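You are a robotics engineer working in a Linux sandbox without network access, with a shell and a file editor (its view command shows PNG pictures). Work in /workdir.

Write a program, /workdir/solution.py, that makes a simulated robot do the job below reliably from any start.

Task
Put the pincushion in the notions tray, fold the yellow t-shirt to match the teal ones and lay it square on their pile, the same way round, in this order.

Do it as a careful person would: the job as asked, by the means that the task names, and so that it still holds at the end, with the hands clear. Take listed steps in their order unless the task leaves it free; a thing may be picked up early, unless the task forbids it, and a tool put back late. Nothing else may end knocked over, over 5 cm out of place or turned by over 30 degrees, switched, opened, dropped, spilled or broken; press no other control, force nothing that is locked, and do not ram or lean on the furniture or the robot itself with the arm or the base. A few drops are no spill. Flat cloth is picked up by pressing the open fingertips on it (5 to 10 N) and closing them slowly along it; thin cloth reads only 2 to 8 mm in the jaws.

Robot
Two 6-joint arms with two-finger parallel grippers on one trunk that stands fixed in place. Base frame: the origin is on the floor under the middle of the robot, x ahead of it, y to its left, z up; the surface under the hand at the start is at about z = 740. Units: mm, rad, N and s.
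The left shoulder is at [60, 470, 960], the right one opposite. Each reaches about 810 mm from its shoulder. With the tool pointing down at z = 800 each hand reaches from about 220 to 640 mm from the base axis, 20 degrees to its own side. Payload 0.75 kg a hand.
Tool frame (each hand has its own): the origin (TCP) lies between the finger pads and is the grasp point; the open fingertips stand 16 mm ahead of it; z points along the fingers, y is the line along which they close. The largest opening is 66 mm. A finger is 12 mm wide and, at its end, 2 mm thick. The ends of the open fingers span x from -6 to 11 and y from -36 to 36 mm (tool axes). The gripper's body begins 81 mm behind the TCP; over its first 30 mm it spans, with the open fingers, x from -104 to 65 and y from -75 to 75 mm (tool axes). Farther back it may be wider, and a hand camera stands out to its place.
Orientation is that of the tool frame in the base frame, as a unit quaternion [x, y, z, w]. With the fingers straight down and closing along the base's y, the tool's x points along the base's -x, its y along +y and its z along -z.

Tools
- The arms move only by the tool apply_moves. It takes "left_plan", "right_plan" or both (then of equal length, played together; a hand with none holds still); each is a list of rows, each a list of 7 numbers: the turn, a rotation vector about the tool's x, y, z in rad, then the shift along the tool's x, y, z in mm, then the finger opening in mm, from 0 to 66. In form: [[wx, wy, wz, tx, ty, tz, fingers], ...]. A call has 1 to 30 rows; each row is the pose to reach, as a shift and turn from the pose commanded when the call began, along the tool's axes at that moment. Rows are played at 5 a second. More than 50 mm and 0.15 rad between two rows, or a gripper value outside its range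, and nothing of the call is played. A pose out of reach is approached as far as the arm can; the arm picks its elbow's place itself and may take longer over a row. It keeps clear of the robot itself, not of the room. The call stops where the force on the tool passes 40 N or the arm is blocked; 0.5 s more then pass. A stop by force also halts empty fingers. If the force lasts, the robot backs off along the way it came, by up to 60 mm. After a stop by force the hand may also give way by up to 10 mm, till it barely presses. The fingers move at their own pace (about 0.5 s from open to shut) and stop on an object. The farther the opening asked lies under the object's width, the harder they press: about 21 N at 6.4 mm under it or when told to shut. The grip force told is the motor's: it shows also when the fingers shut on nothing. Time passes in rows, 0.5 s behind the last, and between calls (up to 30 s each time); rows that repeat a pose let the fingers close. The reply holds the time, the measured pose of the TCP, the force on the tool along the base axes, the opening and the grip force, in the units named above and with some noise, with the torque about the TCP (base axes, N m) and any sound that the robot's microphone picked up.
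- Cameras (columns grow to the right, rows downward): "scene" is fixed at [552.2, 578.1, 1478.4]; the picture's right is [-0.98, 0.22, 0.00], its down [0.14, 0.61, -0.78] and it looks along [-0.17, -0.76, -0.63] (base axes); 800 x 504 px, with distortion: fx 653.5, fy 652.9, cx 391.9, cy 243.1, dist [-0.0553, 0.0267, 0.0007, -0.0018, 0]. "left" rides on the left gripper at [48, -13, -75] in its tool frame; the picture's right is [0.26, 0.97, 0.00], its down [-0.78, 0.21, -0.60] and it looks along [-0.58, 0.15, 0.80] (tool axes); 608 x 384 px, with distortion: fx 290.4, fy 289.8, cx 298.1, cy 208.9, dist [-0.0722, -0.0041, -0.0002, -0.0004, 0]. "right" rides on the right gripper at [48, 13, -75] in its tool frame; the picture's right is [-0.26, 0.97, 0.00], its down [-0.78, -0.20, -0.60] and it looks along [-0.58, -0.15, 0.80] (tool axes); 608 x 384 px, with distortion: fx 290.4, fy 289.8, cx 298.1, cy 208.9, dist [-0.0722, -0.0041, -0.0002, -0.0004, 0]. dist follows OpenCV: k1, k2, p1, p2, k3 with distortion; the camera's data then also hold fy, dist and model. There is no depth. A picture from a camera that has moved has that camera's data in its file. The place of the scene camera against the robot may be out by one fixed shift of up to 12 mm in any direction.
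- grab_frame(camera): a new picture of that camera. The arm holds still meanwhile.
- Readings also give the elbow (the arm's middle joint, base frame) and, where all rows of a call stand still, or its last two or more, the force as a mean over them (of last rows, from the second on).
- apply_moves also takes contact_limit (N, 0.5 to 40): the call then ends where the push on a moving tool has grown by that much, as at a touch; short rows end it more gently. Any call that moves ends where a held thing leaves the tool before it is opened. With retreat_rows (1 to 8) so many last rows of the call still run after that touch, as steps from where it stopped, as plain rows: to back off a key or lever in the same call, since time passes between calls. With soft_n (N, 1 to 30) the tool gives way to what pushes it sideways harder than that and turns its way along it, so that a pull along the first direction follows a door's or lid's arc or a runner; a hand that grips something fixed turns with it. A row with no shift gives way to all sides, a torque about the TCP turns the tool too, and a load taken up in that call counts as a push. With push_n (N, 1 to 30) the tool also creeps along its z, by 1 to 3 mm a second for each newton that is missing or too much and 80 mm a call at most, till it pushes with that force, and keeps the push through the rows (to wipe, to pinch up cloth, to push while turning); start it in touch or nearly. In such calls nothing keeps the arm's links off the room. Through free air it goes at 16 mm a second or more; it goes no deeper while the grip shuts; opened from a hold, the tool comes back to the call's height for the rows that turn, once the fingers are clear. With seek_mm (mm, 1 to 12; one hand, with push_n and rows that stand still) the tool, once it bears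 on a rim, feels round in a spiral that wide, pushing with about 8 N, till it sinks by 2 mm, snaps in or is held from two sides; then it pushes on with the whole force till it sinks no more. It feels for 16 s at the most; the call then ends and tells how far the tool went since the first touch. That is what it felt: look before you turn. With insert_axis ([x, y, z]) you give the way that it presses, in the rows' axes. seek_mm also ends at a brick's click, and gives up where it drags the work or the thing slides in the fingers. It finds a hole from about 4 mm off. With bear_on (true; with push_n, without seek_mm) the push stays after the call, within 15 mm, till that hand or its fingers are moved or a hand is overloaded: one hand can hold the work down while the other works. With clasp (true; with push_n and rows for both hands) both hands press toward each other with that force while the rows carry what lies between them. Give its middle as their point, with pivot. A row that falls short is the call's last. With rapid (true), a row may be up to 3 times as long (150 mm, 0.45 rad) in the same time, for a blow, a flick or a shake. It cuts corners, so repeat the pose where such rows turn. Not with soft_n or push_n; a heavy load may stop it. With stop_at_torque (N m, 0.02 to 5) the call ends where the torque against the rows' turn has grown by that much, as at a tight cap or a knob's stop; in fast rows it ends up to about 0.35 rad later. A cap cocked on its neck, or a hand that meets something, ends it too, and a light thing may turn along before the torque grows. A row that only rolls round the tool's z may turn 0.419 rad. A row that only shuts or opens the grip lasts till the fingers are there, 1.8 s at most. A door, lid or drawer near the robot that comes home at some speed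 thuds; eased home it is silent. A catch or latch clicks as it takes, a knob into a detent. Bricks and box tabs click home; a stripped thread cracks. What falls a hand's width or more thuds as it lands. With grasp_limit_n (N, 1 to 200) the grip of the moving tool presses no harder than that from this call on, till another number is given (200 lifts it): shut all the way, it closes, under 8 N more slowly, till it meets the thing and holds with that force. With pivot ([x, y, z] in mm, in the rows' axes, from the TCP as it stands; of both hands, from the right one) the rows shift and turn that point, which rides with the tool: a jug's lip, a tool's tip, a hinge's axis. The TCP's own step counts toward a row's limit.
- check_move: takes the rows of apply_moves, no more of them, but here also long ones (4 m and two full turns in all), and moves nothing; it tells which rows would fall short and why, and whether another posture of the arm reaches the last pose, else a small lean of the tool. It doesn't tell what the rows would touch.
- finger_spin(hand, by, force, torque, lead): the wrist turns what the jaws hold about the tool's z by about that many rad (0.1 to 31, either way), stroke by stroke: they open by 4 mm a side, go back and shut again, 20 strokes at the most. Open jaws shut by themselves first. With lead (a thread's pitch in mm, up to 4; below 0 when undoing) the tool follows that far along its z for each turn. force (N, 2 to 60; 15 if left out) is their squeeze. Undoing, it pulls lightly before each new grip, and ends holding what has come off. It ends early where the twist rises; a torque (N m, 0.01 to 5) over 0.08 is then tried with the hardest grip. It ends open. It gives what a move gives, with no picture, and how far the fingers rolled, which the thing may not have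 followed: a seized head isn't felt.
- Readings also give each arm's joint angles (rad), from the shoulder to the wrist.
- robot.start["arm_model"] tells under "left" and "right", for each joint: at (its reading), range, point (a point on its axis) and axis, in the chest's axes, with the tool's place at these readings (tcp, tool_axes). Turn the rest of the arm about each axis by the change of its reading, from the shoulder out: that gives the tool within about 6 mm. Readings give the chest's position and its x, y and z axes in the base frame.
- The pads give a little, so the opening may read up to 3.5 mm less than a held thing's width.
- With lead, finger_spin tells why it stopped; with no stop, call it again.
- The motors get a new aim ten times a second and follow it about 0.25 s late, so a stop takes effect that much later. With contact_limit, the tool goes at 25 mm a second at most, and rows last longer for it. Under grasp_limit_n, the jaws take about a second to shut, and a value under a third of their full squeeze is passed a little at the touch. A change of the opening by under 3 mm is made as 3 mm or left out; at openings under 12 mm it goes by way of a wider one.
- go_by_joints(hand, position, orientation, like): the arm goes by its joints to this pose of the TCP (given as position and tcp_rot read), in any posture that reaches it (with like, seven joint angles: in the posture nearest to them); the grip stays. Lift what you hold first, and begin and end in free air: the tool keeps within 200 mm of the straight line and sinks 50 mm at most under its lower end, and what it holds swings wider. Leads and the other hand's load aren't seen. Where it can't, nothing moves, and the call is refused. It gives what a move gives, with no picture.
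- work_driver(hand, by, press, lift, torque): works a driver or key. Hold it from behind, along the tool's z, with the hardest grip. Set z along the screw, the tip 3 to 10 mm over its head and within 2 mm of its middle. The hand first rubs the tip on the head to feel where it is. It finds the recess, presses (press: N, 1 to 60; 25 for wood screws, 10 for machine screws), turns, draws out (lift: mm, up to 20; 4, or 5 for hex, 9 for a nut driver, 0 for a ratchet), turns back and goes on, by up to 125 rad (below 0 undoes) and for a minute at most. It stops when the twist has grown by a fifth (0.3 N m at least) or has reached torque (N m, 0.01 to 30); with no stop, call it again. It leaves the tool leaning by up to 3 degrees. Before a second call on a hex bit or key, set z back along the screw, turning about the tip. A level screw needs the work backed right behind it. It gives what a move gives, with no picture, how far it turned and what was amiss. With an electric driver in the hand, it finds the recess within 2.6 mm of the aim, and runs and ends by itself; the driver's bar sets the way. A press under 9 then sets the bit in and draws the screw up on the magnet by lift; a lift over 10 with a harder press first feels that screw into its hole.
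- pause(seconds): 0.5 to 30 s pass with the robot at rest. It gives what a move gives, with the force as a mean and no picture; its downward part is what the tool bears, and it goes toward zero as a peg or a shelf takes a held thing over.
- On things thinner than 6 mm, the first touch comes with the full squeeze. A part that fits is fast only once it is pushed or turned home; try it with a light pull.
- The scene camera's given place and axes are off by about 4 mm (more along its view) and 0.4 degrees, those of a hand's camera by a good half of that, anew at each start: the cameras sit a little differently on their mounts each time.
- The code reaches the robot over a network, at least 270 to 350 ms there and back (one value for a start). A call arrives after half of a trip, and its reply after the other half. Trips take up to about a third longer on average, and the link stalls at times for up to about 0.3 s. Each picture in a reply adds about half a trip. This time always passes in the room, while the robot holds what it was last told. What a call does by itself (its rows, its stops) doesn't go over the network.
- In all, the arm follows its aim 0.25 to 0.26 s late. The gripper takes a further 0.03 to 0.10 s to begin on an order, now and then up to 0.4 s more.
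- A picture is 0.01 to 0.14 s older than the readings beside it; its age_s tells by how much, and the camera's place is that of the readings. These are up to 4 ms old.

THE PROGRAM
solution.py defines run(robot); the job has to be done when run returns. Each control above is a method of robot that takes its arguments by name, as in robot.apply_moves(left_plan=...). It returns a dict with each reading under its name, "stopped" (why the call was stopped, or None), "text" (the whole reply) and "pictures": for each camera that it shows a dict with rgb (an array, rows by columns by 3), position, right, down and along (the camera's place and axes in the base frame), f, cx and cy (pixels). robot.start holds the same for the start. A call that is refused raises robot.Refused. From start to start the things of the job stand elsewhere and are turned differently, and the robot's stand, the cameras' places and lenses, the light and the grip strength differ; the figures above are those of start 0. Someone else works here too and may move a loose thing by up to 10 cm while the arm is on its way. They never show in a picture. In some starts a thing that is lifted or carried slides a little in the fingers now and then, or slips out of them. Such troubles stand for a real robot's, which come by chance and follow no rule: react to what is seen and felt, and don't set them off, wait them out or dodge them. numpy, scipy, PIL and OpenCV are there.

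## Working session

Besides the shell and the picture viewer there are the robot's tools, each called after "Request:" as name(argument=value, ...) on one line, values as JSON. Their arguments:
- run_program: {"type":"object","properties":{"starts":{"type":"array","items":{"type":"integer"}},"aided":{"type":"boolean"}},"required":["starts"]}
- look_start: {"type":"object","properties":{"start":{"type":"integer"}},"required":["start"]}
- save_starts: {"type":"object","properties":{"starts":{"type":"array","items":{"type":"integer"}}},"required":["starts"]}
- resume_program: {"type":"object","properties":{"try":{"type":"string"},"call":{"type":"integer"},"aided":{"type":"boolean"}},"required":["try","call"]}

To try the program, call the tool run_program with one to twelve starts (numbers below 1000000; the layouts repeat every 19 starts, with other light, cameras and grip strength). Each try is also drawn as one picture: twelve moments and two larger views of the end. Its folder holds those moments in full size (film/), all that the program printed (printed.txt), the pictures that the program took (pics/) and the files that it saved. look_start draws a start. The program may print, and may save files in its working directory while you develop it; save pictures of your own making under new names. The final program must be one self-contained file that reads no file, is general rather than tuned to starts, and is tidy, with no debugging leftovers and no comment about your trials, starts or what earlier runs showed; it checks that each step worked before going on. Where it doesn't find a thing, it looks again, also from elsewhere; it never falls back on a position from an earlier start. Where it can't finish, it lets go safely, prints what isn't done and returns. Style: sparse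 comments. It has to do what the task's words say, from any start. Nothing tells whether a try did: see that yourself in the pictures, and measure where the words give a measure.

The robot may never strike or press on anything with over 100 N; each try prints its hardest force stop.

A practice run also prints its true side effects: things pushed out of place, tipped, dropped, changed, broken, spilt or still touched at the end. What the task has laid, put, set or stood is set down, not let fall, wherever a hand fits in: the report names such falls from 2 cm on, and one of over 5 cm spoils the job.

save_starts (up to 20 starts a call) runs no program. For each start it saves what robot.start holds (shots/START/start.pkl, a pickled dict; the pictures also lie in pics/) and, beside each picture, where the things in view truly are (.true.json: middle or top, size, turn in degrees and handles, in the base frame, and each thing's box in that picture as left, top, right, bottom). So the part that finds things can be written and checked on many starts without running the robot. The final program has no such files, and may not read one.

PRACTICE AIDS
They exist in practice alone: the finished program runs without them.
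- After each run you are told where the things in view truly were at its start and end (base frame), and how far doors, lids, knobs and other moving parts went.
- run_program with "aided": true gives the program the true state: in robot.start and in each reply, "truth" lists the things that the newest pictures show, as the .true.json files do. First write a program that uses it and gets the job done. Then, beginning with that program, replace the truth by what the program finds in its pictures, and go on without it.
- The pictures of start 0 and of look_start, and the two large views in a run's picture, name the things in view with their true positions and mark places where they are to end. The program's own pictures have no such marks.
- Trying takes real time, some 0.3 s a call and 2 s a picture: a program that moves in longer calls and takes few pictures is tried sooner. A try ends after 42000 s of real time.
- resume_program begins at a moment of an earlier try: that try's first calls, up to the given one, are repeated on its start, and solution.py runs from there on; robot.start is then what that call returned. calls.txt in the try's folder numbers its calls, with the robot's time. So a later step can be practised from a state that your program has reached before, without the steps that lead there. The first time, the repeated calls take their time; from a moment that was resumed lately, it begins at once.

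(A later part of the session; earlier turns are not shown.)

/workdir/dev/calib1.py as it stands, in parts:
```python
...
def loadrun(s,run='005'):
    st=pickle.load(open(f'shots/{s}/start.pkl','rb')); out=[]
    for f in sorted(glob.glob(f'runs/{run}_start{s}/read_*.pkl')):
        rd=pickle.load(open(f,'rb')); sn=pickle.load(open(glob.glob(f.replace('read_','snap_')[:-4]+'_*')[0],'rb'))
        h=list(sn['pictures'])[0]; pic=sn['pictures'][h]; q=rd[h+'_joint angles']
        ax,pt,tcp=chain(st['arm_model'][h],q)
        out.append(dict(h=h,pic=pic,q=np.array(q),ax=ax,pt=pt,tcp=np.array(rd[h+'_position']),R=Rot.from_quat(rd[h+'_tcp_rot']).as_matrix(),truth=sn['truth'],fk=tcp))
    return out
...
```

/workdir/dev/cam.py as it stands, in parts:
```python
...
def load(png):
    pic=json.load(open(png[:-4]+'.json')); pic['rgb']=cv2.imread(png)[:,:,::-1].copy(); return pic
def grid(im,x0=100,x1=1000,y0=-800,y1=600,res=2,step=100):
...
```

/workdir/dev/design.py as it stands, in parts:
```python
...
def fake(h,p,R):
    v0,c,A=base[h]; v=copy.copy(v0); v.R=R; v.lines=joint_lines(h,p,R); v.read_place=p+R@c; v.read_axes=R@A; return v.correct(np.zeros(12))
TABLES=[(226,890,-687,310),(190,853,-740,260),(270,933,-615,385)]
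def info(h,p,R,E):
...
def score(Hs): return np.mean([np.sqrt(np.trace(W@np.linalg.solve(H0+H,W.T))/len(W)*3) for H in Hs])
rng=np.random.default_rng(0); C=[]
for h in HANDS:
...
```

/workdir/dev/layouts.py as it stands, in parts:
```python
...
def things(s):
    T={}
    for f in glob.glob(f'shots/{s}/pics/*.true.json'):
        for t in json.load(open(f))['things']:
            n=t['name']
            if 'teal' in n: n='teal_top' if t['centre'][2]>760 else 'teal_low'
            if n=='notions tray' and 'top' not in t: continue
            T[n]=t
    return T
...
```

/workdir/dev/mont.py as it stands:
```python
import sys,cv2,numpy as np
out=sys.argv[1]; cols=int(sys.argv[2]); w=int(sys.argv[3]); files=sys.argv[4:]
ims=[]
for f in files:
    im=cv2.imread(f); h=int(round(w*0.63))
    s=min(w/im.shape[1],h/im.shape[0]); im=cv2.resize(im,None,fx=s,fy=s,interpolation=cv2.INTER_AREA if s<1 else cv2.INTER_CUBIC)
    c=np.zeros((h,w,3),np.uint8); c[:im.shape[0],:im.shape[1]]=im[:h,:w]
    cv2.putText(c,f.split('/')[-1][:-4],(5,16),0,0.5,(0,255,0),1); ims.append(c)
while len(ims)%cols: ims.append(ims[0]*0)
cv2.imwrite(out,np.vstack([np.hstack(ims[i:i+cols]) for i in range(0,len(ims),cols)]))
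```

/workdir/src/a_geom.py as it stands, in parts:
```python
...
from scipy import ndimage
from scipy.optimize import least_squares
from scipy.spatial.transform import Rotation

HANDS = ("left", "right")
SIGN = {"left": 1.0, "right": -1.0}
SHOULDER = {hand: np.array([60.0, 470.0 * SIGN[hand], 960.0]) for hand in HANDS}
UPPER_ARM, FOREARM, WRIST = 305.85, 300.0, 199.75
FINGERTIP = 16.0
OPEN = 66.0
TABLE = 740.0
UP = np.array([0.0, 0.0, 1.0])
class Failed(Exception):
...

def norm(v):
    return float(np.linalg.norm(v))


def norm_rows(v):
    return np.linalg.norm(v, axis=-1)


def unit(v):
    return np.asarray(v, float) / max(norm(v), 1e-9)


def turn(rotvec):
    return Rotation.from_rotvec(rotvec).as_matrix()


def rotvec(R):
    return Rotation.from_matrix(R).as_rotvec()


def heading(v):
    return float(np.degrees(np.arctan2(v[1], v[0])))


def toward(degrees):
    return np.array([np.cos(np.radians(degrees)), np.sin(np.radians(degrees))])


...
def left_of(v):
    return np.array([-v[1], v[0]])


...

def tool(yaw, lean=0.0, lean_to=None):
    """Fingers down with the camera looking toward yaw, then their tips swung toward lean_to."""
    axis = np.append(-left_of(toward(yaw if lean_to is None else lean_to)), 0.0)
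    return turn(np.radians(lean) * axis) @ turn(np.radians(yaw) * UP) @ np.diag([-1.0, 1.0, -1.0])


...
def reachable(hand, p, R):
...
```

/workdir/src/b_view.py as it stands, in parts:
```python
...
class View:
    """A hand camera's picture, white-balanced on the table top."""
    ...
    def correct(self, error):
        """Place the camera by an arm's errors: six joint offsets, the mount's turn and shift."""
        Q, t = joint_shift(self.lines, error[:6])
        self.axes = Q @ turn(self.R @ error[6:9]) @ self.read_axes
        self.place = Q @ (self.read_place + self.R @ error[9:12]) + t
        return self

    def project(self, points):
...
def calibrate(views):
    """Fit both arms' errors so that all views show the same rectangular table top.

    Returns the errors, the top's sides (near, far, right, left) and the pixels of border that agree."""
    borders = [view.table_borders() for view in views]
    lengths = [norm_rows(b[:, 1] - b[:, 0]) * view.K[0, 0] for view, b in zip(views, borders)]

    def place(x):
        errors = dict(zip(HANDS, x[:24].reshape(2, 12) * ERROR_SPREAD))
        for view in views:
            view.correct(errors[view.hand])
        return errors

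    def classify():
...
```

```bash
cd /workdir && ls src dev && cat > dev/tcol.py <<'E'
import sys,pickle,json
exec(open('src/a_geom.py').read()+open('src/b_view.py').read())
np.set_printoptions(suppress=True,linewidth=200,precision=2)
import collections
S=collections.defaultdict(list)
for s in list(range(38))+[46]:
    st=pickle.load(open(f'shots/{s}/start.pkl','rb'))
    for h in HANDS:
        v=View(h,st['pictures'][h],np.array(st[h+'_position']),Rotation.from_quat(st[h+'_tcp_rot']).as_matrix())
        rgb=cv2.blur(v.rgb,(3,3))
        for t in json.load(open(f'shots/{s}/pics/000_{h}.true.json'))['things']:
            if 'box' not in t: continue
            l,tp,r,b=t['box']; m=np.zeros(v.clear.shape,bool); w,hh=(r-l)*.25,(b-tp)*.25
            m[max(0,int(tp+hh)):max(0,int(b-hh)),max(0,int(l+w)):max(0,int(r-w))]=1; m&=v.clear
            if m.sum()<100: continue
            px=rgb[m]; px=px[px.max(1)>.15]
            if len(px)<50: continue
            S[t['name']].append(np.r_[s,np.median(px[:,0]),np.percentile(px[:,1]/px[:,0],[10,50,90]),np.percentile(px[:,2]/px[:,0],[10,50,90]),np.percentile(px[:,2]/px[:,1],[10,50,90])])
for k,a in S.items():
    a=np.array(a); print(k,len(a),' cols: s r | g/r 10 50 90 | b/r | b/g'); print(np.percentile(a,[0,10,50,90,100],axis=0))
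E
python3 dev/tcol.py
```

```text
dev:
calib1.py
calib2.py
cam.py
crop.py
design.py
e1.py
e2.py
e3.py
layouts.py
lib0.py
mont.py
t1.py
tcal.py

src:
a_geom.py
b_view.py
pincushion 42  cols: s r | g/r 10 50 90 | b/r | b/g
[[ 0.    0.33  0.29  0.37  0.48  0.24  0.33  0.42  0.7   0.85  0.91]
 [ 3.1   0.41  0.34  0.39  0.73  0.3   0.36  0.68  0.72  0.9   0.95]
 [18.    0.47  0.35  0.41  1.15  0.33  0.38  0.91  0.77  0.93  0.98]
 [35.9   0.59  0.37  0.44  1.42  0.35  0.41  1.05  0.85  0.96  1.01]
 [46.    0.73  0.7   0.96  1.57  0.65  0.95  1.18  0.94  1.    1.04]]
yellow t-shirt 77  cols: s r | g/r 10 50 90 | b/r | b/g
[[ 0.    0.61  0.64  0.78  0.79  0.13  0.33  0.36  0.2   0.4   0.45]
 [ 3.6   0.8   0.71  0.8   0.83  0.23  0.34  0.39  0.33  0.41  0.48]
 [19.    0.88  0.76  0.82  0.84  0.31  0.35  0.43  0.4   0.43  0.52]
 [34.4   0.94  0.78  0.84  0.86  0.33  0.37  0.55  0.42  0.46  0.64]
 [46.    1.01  0.83  0.98  1.01  0.37  0.93  0.99  0.51  0.95  1.  ]]
folded teal t-shirt 82  cols: s r | g/r 10 50 90 | b/r | b/g
[[ 0.    0.17  0.95  0.97  0.99  0.87  0.91  0.94  0.9   0.93  0.95]
 [ 2.1   0.26  0.98  1.45  1.51  0.93  1.48  1.54  0.95  1.    1.03]
 [18.5   0.35  1.49  1.55  1.58  1.54  1.6   1.65  1.02  1.04  1.05]
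 [35.    0.4   1.53  1.58  1.62  1.6   1.65  1.7   1.04  1.06  1.07]
 [46.    0.71  1.54  1.6   1.68  1.62  1.7   1.74  1.06  1.07  1.08]]
notions tray 32  cols: s r | g/r 10 50 90 | b/r | b/g
[[ 0.    0.68  0.77  0.8   0.83  0.5   0.55  0.59  0.64  0.68  0.71]
 [ 2.1   0.76  0.78  0.81  0.84  0.51  0.56  0.62  0.65  0.69  0.73]
 [18.5   0.85  0.8   0.84  0.87  0.54  0.59  0.76  0.67  0.71  0.89]
 [32.9   0.91  0.83  0.86  0.89  0.57  0.63  0.83  0.69  0.74  0.95]
 [36.    0.93  0.84  1.    1.01  0.58  0.99  1.01  0.7   0.99  1.  ]]
binding reel 27  cols: s r | g/r 10 50 90 | b/r | b/g
[[ 0.    0.91  0.91  0.98  0.99  0.9   0.97  0.99  0.96  0.99  1.01]
 [ 2.6   0.95  0.96  0.98  0.99  0.94  0.98  0.99  0.98  0.99  1.01]
 [19.    1.    0.97  0.99  1.01  0.97  1.    1.02  0.98  1.    1.02]
 [31.4   1.09  0.99  1.03  1.06  1.04  1.07  1.09  1.02  1.03  1.05]
 [34.    1.12  1.03  1.06  1.08  1.06  1.1   1.12  1.05  1.07  1.08]]
fabric bolt 7  cols: s r | g/r 10 50 90 | b/r | b/g
[[ 4.    0.27  0.61  0.76  0.85  0.59  0.73  0.81  0.92  0.95  0.96]
 [ 4.    0.29  0.62  0.76  0.85  0.59  0.73  0.81  0.93  0.96  0.97]
 [13.    0.66  0.65  0.77  0.85  0.62  0.75  0.84  0.94  0.98  0.99]
 [26.6   0.69  0.84  1.    1.03  0.8   1.04  1.09  0.96  1.03  1.06]
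 [32.    0.71  0.85  1.01  1.04  0.81  1.05  1.11  0.96  1.04  1.08]]
```

```bash
cd /workdir && cat > dev/design2.py <<'E'
src=open('dev/design.py').read(); exec(src[:src.index('rng=np.random')])
rng=np.random.default_rng(0)
X,Y=np.meshgrid(np.arange(210,720,15.),np.arange(-260,330,15.)); P=np.stack([X,Y,X*0+740],-1).reshape(-1,3)
wt=np.where((abs(P[:,1]-25)<250)&(P[:,0]<670),1,.3)
def cost(h,q):
    p=q[:3]; R=tool(q[3],np.hypot(q[4],q[5]),heading(q[4:6]))
    if not all(reachable(h,p+d,R) for d in (0,[0,0,10])): return None
    if p[1]*SIGN[h]<115 or p[0]<230 or (h=='left' and p[1]>300): return None
    v=fake(h,p,R); u=v.project(P); ok=(u[:,0]>3)&(u[:,0]<604)&(u[:,1]>3)&(u[:,1]<380); ok[ok]=v.clear[u[ok,1].astype(int),u[ok,0].astype(int)]
    d=P-v.place; tan=np.hypot(d[:,0],d[:,1])/-d[:,2]
    return np.where(ok,tan*.15+(-d[:,2])/290*.05,1.5)
best=[]
for trial in range(6):
    Q={h:np.array([330,200*SIGN[h],1130,-40*SIGN[h]+rng.uniform(-50,50),0,0.]) for h in HANDS}
    C={h:cost(h,Q[h]) for h in HANDS}
    if any(c is None for c in C.values()): continue
    f=lambda C:((np.minimum(*C.values())+.08*np.maximum(*C.values()))*wt).sum()/wt.sum(); s=f(C)
    for it in range(2500):
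        h=HANDS[it%2]; q=Q[h]+rng.normal(size=6)*[30,30,30,15,6,6]*rng.choice([.2,1]); c=cost(h,q)
        if c is None: continue
        n=f({**C,h:c})
        if n<s: s=n; Q[h]=q; C[h]=c
    print(round(s,3),'cover',((np.minimum(*C.values())<1.4)*wt).sum()/wt.sum(),Q['left'].round(),Q['right'].round())
L=[((290,190,1080),0,-20),((450,170,1000),10,20),((360,170,1110),-70,5),((330,60,960),-115,-15),((290,-10,980),-40,0)]
Rr=[((320,-400,1110),30,-15),((460,-330,1150),-30,15),((300,-410,1000),-40,-20),((330,-400,1030),80,-25),((310,-120,1070),110,-20),((410,-60,980),70,25)]
H=0
for h,ps in(('left',L),('right',Rr)):
    for p,yaw,lean in ps:
        p=np.array(p,float);R=tool(yaw,lean); print(h,p,reachable(h,p,R)); H=H+np.array([info(h,p,R,E) for E in TABLES])
print(score(H))
E
python3 dev/design2.py
```

```text
0.195 cover 1.0 [ 363.  181. 1204.    2.  -14.  -27.] [ 440. -184. 1203.  -42.   -6.   43.]
0.194 cover 0.9997331198291969 [ 389.  161. 1200.   32.   -6.  -30.] [ 360. -172. 1216.   -3.  -12.   33.]
0.203 cover 1.0 [ 346.  176. 1187.  -50.  -13.  -17.] [ 345. -134. 1191.    3.  -13.   27.]
0.191 cover 1.0 [ 355.  181. 1203.   -2.  -14.  -24.] [ 368. -172. 1173.  102.   12.   -6.]
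0.196 cover 1.0 [ 378.  147. 1176.   17.  -14.  -27.] [ 353. -163. 1240.  -14.   -9.   35.]
0.206 cover 1.0 [ 355.  117. 1128.  -14.  -14.  -14.] [ 313. -139. 1198.   40.   -7.   18.]
left [ 290.  190. 1080.] True
left [ 450.  170. 1000.] True
left [ 360.  170. 1110.] True
left [330.  60. 960.] True
left [290. -10. 980.] True
right [ 320. -400. 1110.] True
right [ 460. -330. 1150.] True
right [ 300. -410. 1000.] True
right [ 330. -400. 1030.] True
right [ 310. -120. 1070.] True
right [410. -60. 980.] True
1.775532727197869
```

```bash
cd /workdir && python3 - <<'E'
s=open('src/a_geom.py').read()
i=s.index('def tool(yaw'); 
s=s[:i]+'''def tool(yaw, lean=(0.0, 0.0)):
    """Fingers down with the camera facing yaw, then their tips swung along the vector lean (degrees)."""
    lean = np.radians(lean)
    swing = np.stack([lean[..., 1], -lean[..., 0], 0 * lean[..., 0]], axis=-1)
    return turn(swing) @ turn(np.radians(yaw) * UP) @ np.diag([-1.0, 1.0, -1.0])


def outward(hand, point):
    return unit(np.asarray(point)[:2] - SHOULDER[hand][:2])


def joint_lines(hand, p, R):
    """Directions of the six joint axes at a tool pose, and a point on each."""
    wrist = p - WRIST * R[..., 2]
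    shoulder = SHOULDER[hand] + 0 * wrist
    span = norm(wrist - shoulder)[..., None]
    ahead = unit(wrist - shoulder)
    side = unit(np.cross(UP, ahead))
    cos_bend = np.clip((span ** 2 + UPPER_ARM ** 2 - FOREARM ** 2) / (2 * span * UPPER_ARM), -1, 1)
    elbow = shoulder + UPPER_ARM * (cos_bend * ahead + np.sqrt(1 - cos_bend ** 2) * np.cross(ahead, side))
    forearm = unit(wrist - elbow)
    axes = [UP + 0 * side, side, side, forearm, unit(np.cross(forearm, R[..., 2])), R[..., 2]]
    return np.array(axes), np.array([shoulder, shoulder, elbow, wrist, wrist, wrist])


def joint_shift(lines, offsets):
    """The rigid motion (Q, t) of the tool when the joints turn by the offsets."""
    Q, t = np.eye(3), np.zeros(3)
    for step, point in zip(turn(lines[0] * offsets[:, None]), lines[1]):
        Q, t = Q @ step, t + Q @ (point - step @ point)
    return Q, t


def reachable(hand, tip, R):
    """Whether the fingertips get there well inside the joint limits, with the gripper above the table."""
    axes, points = joint_lines(hand, tip - FINGERTIP * R[..., 2], R)
    span = norm(points[3] - points[0])
    pitch = np.arccos(np.clip(dot(axes[3], axes[5]), -1, 1))
    lowest = tip[2] + (R[..., 2, :] @ GRIPPER_CORNERS.T).min(axis=-1)
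    return ((span > 170) & (span < 590) & (pitch > 0.25) & (pitch < 2.08) & (lowest > TABLE + 4)
            & (dot(axes[4], axes[1]) > 0.1) & (dot(axes[4], R[..., 1]) > -0.9))


def least_lean(hand, tip, yaw, lean, direction):
    """The lean, changed as little as possible along direction so that the arm reaches; else None."""
    extra = np.array(sorted(range(-30, 95), key=abs), float)
    leans = lean + extra[:, None] * direction
    good = reachable(hand, tip, tool(yaw, leans))
    return leans[np.argmax(good)] if good.any() else None


'''
s=s.replace('''def norm(v):
    return float(np.linalg.norm(v))


def norm_rows(v):
    return np.linalg.norm(v, axis=-1)


def unit(v):
    return np.asarray(v, float) / max(norm(v), 1e-9)
''','''def norm(v):
    return np.linalg.norm(v, axis=-1)


def unit(v):
    return v / np.maximum(norm(v), 1e-9)[..., None]


def dot(a, b):
    return (a * b).sum(axis=-1)
''').replace('''OPEN = 66.0''','''GRIPPER_CORNERS = np.array([(x, y, -81 - FINGERTIP) for x, y in ((65, 25), (65, -25), (15, 75), (15, -75),
                                                                 (-104, 45), (-104, -45))])
OPEN = 66.0''').replace("from scipy.optimize import least_squares\n","")
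open('src/a_geom.py','w').write(s)
s=open('src/b_view.py').read().replace('norm_rows','norm'); open('src/b_view.py','w').write(s)
E
cat > src/c_rig.py <<'E'
# ---------------------------------------------------------------- arms

def way(tip=None, yaw=None, lean=None, opening=None):
    """A waypoint of the fingertips; what is left out stays, but a new place is taken upright."""
    if lean is None and tip is not None:
        lean = (0.0, 0.0)
    parts = zip((tip, yaw, lean, opening), (3, 1, 2, 1))
    return np.concatenate([np.full(n, np.nan if part is None else part, float) for part, n in parts])


class Rig:
    """Moves the fingertips in true coordinates. An aim is tip (3), yaw, lean (2) and opening."""

    def __init__(self, robot):
        self.robot, self.last = robot, robot.start
        self.error = {hand: np.zeros(12) for hand in HANDS}
        self.sent, self.aim = {}, {}
        for hand in HANDS:
            self.resync(hand, self.last[hand + "_opening"])

    def reading(self, hand):
        return (np.array(self.last[hand + "_position"], float),
                Rotation.from_quat(self.last[hand + "_tcp_rot"]).as_matrix())

    def shifted(self, hand, p, R, sign):
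        Q, t = joint_shift(joint_lines(hand, p, R), sign * self.error[hand][:6])
        return Q @ p + t, Q @ R

    def tip(self, hand):
        p, R = self.shifted(hand, *self.reading(hand), 1)
        return p + FINGERTIP * R[:, 2]

    def opening(self, hand):
        return self.last[hand + "_opening"]

    def resync(self, hand, opening):
        self.sent[hand] = self.reading(hand)
        R = self.shifted(hand, *self.sent[hand], 1)[1]
        lean = np.degrees(np.arccos(np.clip(-R[2, 2], -1, 1))) * unit(R[:2, 2])
        upright = tool(0.0, lean) @ np.diag([-1.0, 1.0, -1.0])
        self.aim[hand] = way(self.tip(hand), heading(-upright.T @ R[:, 0]), lean, min(opening, OPEN))

    def command(self, hand, aim):
        R = tool(aim[3], aim[4:6])
        return self.shifted(hand, aim[:3] - FINGERTIP * R[:, 2], R, -1)

    def within_reach(self, hand, aim):
        lean = least_lean(hand, aim[:3], aim[3], aim[4:6], outward(hand, aim))
        if lean is None:
            raise Failed(f"the {hand} hand can't reach {aim[:3].round()}")
        return np.r_[aim[:4], lean, aim[6]]

    def rows_between(self, a, b, step):
        need = 1.0
        for hand in a:
            (p, R), (q, S) = self.command(hand, a[hand]), self.command(hand, b[hand])
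            need = max(need, norm(q - p) / step, norm(rotvec(R.T @ S)) / 0.135)
        return int(np.ceil(need - 1e-6))

    def plan(self, ways, step):
        def blend(a, b, n):
            return [{hand: a[hand] + (b[hand] - a[hand]) * k / n for hand in a} for k in range(1, n + 1)]

        rows = [{hand: self.aim[hand] for hand in ways}]
        for k in range(max(map(len, ways.values()))):
            start = rows[-1]
            wanted = {hand: w[k] if k < len(w) else way() for hand, w in ways.items()}
            goal = {hand: self.within_reach(hand, np.where(np.isnan(w), start[hand], w))
                    for hand, w in wanted.items()}
            for row in blend(start, goal, self.rows_between(start, goal, step)):
                row = {hand: self.within_reach(hand, aim) for hand, aim in row.items()}
                rows += blend(rows[-1], row, self.rows_between(rows[-1], row, 48))
        return rows[1:]

    def move(self, ways, step=45.0, **options):
        """Take each hand through its waypoints, both in step. Returns why it stopped, or None."""
        rows = self.plan(ways, step)
        for first in range(0, len(rows), 30):
            chunk, plans = rows[first:first + 30], {}
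            for hand in ways:
                p, R = self.sent[hand]
                poses = [self.command(hand, row[hand]) for row in chunk]
                plans[hand + "_plan"] = [
                    np.r_[rotvec(R.T @ S), R.T @ (q - p), np.clip(row[hand][6], 0, OPEN)].tolist()
                    for (q, S), row in zip(poses, chunk)]
            before = {hand: self.aim[hand][6] for hand in ways}
            self.last = self.robot.apply_moves(**plans, **options)
            for hand in ways:
                self.aim[hand] = chunk[-1][hand]
                self.sent[hand] = self.command(hand, self.aim[hand])
                if self.last["stopped"]:
                    self.resync(hand, before[hand] if before[hand] == self.aim[hand][6] else self.opening(hand))
            if self.last["stopped"]:
                return self.last["stopped"]
        return None

    def settle_on(self, hand, waypoint):
        """Go to a pose by the joints, which also tells exactly what pose is commanded."""
        aim = self.within_reach(hand, np.where(np.isnan(waypoint), self.aim[hand], waypoint))
        p, R = self.command(hand, aim)
        self.last = self.robot.go_by_joints(hand=hand, position=p.tolist(), like=list(self.last[hand + "_joint angles"]),
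                                            orientation=Rotation.from_matrix(R).as_quat().tolist())
        self.aim[hand], self.sent[hand] = aim, (p, R)

    def view(self, hand):
        picture = self.robot.grab_frame(camera=hand)["pictures"][hand]
        return View(hand, picture, *self.reading(hand)).correct(self.error[hand])


E
cat > src/d_map.py <<'E'
# ---------------------------------------------------------------- maps of the table

CELL = 2.0
ORIGIN = np.array([100.0, -820.0])
GRID = ORIGIN + CELL * np.stack(np.meshgrid(np.arange(440), np.arange(640)), axis=-1)


def is_yellow(r, g, b):
    return (b < 0.58 * g) & (g > 0.55 * r) & (g < 1.05 * r) & (r > 0.15)


def is_red(r, g, b):
    return (g < 0.58 * r) & (b > 0.6 * g) & (r > 0.15)


def is_teal(r, g, b):
    return (g > 1.22 * r) & (b > 1.22 * r) & (g > 0.12)


def is_wood(r, g, b):
    return (b > 0.56 * g) & (b < 0.83 * g) & (g > 0.66 * r) & (g < 0.95 * r) & (r > 0.3)


def top_down(view, height, grid=GRID):
    """The view as a map at that height over the table, and where it shows anything."""
    points = np.concatenate([grid, np.full(grid.shape[:2] + (1,), TABLE + height)], axis=-1)
    u, v = np.moveaxis(view.project(points).astype(np.float32), -1, 0)
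    seen = cv2.remap(view.clear.astype(np.float32), u, v, cv2.INTER_LINEAR) > 0.99
    return cv2.remap(view.rgb, u, v, cv2.INTER_LINEAR), seen


def footprint(views, colour, height):
    """Where every view that sees a place shows the colour, and where any view sees."""
    agreed, known = np.ones(GRID.shape[:2], bool), np.zeros(GRID.shape[:2], bool)
    for view in views:
        rgb, seen = top_down(view, height)
        match = colour(*np.moveaxis(cv2.GaussianBlur(rgb, (0, 0), 0.6), -1, 0))
        seen &= match | ~grow(rgb.max(axis=2) < 0.28, 4)
        agreed &= match | ~seen
        known |= seen
    return agreed & known, known


def grow(mask, mm):
    size = 2 * int(round(abs(mm) / CELL)) + 1
    operation = cv2.dilate if mm > 0 else cv2.erode
    return operation(mask.astype(np.uint8), cv2.getStructuringElement(cv2.MORPH_ELLIPSE, (size, size))) > 0


def blobs(mask):
    """The mask's separate parts without their holes, largest first."""
    labels, count = ndimage.label(ndimage.binary_fill_holes(mask))
    sizes = np.bincount(labels.ravel())[1:]
    return [labels == k + 1 for k in np.argsort(-sizes)[:min(count, 6)]]


def area(mask):
    return mask.sum() * CELL ** 2


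def depth_in(mask):
    return cv2.distanceTransform(mask.astype(np.uint8), cv2.DIST_L2, 5) * CELL


def lookup(image, points):
    index = (np.asarray(points, float) - ORIGIN) / CELL
    flat = ndimage.map_coordinates(image.astype(np.float32), index.reshape(-1, 2).T[::-1], order=1)
    return flat.reshape(index.shape[:-1])


def outline(mask):
    contours, _ = cv2.findContours(mask.astype(np.uint8), cv2.RETR_EXTERNAL, cv2.CHAIN_APPROX_NONE)
    return ORIGIN + CELL * max(contours, key=cv2.contourArea)[:, 0]


def filled(polygon):
    mask = np.zeros(GRID.shape[:2], np.uint8)
    return cv2.fillPoly(mask, [np.round((polygon - ORIGIN) / CELL).astype(np.int32)], 1) > 0


def in_full_view(mask, known):
    rim = grow(mask, 10) & ~grow(mask, 6)
    return known[rim].mean() > 0.9


class Box:
    """A rectangle on the table; its axis runs along its length."""

    def __init__(self, centre, axis, length, width):
        self.centre, self.axis, self.length, self.width = np.array(centre, float), axis, length, width

    @classmethod
    def around(cls, mask, near=None):
        centre, (a, b), angle = cv2.minAreaRect(GRID[mask].astype(np.float32))
        axis = toward(angle)
        if (b > a) if near is None else (abs(axis @ near) < 0.707):
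            axis, a, b = left_of(axis), b, a
        return cls(centre, axis if near is None or axis @ near > 0 else -axis, a, b)

    def point(self, along, across=0.0):
        return self.centre + along * self.axis + across * left_of(self.axis)

    def local(self, points):
        return (points - self.centre) @ np.array([self.axis, left_of(self.axis)]).T

    def mask(self, margin=0.0):
        return (np.abs(self.local(GRID)) < np.array([self.length, self.width]) / 2 + margin).all(axis=-1)


CUSHION_SIZE, CUSHION_HEIGHT = 53.0, 33.0
TRAY_FLOOR, TRAY_RIM = 5.0, 22.0
PILE_HEIGHT = 40.0


def find_cushion(views, top, floor=0.0):
    red, known = footprint(views, is_red, floor + CUSHION_HEIGHT / 2)
    for part in blobs(grow(grow(red & top, 4), -4)):
        hull = filled(cv2.convexHull(GRID[part].astype(np.float32))[:, 0])
        box = Box.around(hull)
        if 0.65 * CUSHION_SIZE < box.width and box.length < 1.45 * CUSHION_SIZE and area(part) > 0.7 * area(hull):
            return GRID[hull].mean(axis=0), in_full_view(hull, known)
    return None, False


def find_tray(views, top):
    wood, known = footprint(views, is_wood, TRAY_RIM - 4)
    for part in blobs(grow(grow(grow(grow(wood & top, -2), 2), 6), -6)):
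        box = Box.around(part)
        if 120 < box.length < 210 and 70 < box.width < 145:
            return box, in_full_view(box.mask(), known)
    return None, False


def free_spot(views, tray):
    """The place in the tray farthest from its rim and from what lies in it."""
    wood, known = footprint(views, is_wood, TRAY_RIM - 4)
    room = depth_in(tray.mask(-4) & (grow(grow(wood, 6), -6) | ~known))
    return GRID[room > room.max() - 3].mean(axis=0)


def find_pile(views, top):
    """The top teal shirt, with the box's axis pointing to its collar."""
    teal, known = footprint(views, is_teal, PILE_HEIGHT - 4)
    parts = blobs(grow(grow(teal & top, -4), 4))
    if not parts or area(parts[0]) < 15000:
        return None, False
    seams = np.zeros(teal.shape, np.float32)
    for view in views:
        rgb, seen = top_down(view, PILE_HEIGHT)
        shade = np.log(rgb[..., 1] + 0.05)
        inside = grow(seen & is_teal(*np.moveaxis(rgb, -1, 0)), -6)
        ridge = cv2.GaussianBlur(shade, (0, 0), 3.0) - cv2.GaussianBlur(shade, (0, 0), 0.9)
        seams = np.maximum(seams, np.where(inside, ridge, 0))
    box = Box.around(parts[0])
    ends = [box.axis, -box.axis, left_of(box.axis), -left_of(box.axis)]
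    collar = max(ends, key=lambda end: (seams[Box(box.centre + 58 * end, end, 50, 80).mask()] ** 2).mean())
    return Box.around(parts[0], near=collar), in_full_view(parts[0], known)


E
cat > dev/tmap.py <<'E'
import sys,time,pickle,glob
exec(''.join(open(f'src/{f}.py').read() for f in('a_geom','b_view','c_rig','d_map')))
sys.path.insert(0,'dev'); import calib1, layouts
np.set_printoptions(suppress=True,linewidth=200,precision=1)
def show(m): return np.ascontiguousarray(np.swapaxes(m,0,1)[::-1,::-1])
for s in (1,4,12):
    D=calib1.loadrun(s); V=[View(d['h'],d['pic'],d['tcp'],d['R']) for d in D][::4]
    t=time.time(); E,sides,sup=calibrate(V); print(s,sides,sup,time.time()-t)
    top=(GRID[...,0]>sides[0]+2)&(GRID[...,0]<sides[1]-10)&(GRID[...,1]>sides[2]+10)&(GRID[...,1]<sides[3])
    T=layouts.things(s); t=time.time()
    print(find_cushion(V,top),T['pincushion']['centre']); b,ok=find_tray(V,top); print(vars(b),heading(b.axis),ok,T['notions tray'],free_spot(V,b)); b,ok=find_pile(V,top); print(vars(b),heading(b.axis),ok,T['teal_top']['centre'],T['teal_top']['yaw']+90,T['teal_low']['centre'],T['teal_low']['yaw']+90,time.time()-t)
    im=np.zeros(GRID.shape[:2]+(3,),np.uint8)
    for c,hh,col in((is_yellow,5,(0,200,255)),(is_red,16,(0,0,255)),(is_teal,36,(200,200,0)),(is_wood,18,(50,100,150))): m,k=footprint(V,c,hh); im[m]=col
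    im[~k]=60; cv2.imwrite(f'tmp/f{s}.png',show(im))
for h in HANDS:
    sg=SIGN[h]; R=tool(-2*sg,(-14,-24*sg)); print(reachable(h,np.array([352,175*sg,1188.]),R))
E
python3 dev/tmap.py; python3 dev/mont.py tmp/m1.png 3 640 tmp/f1.png tmp/f4.png tmp/f12.png
```

```text
1 [ 225.6  886.  -688.3  308. ] 1590.4086851786242 1.5156126022338867
(array([311.7,  81. ]), np.True_) [306.0, 87.0, 756.0]
{'centre': array([ 607.8, -371.5]), 'axis': array([-0.2,  1. ]), 'length': 171.95799255371094, 'width': 109.5436019897461} 103.5704345703125 True {'name': 'notions tray', 'top': [605.0, -369.0, 745.0], 'size': [160.0, 100.0], 'yaw': -76.0} [ 601.2 -344.2]
{'centre': array([ 368.4, -379.2]), 'axis': array([0.9, 0.3]), 'length': 181.79541015625, 'width': 180.03302001953125} 20.170654296875004 False [365.0, -385.0, 770.0] 20.0 [362.0, -390.0, 750.0] 18.0 2.3020405769348145
4 [ 222.8  879.  -676.6  318.3] 1483.9394809459952 1.4915685653686523
(array([286.1, 121.5]), np.True_) [285.0, 117.0, 756.0]
{'centre': array([ 608.2, -367.4]), 'axis': array([-0.3,  1. ]), 'length': 159.7024688720703, 'width': 117.94820404052734} 107.74467277526857 True {'name': 'notions tray', 'top': [616.0, -370.0, 745.0], 'size': [160.0, 100.0], 'yaw': -72.0} [ 597.3 -336.2]
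{'centre': array([ 391.8, -409.8]), 'axis': array([1. , 0.1]), 'length': 176.87353515625, 'width': 166.20654296875} 7.125016689300537 True [398.0, -420.0, 770.0] 8.0 [393.0, -425.0, 750.0] 5.0 2.3792848587036133
12 [ 213.2  874.7 -636.5  362.7] 1980.5020038025891 1.4736239910125732
(array([340.1, 257.6]), np.True_) [347.0, 258.0, 756.0]
{'centre': array([ 546.4, -244.4]), 'axis': array([-0.1,  1. ]), 'length': 170.87979125976562, 'width': 110.90313720703125} 94.39870548248292 True {'name': 'notions tray', 'top': [554.0, -243.0, 745.0], 'size': [160.0, 100.0], 'yaw': -84.0} [ 551.2 -219.5]
{'centre': array([ 336.5, -366.3]), 'axis': array([ 1., -0.]), 'length': 173.9861297607422, 'width': 175.81396484375} -1.6365814208984448 False [343.0, -369.0, 770.0] -1.0 [337.0, -376.0, 750.0] -4.0 2.3148064613342285
True
True
```

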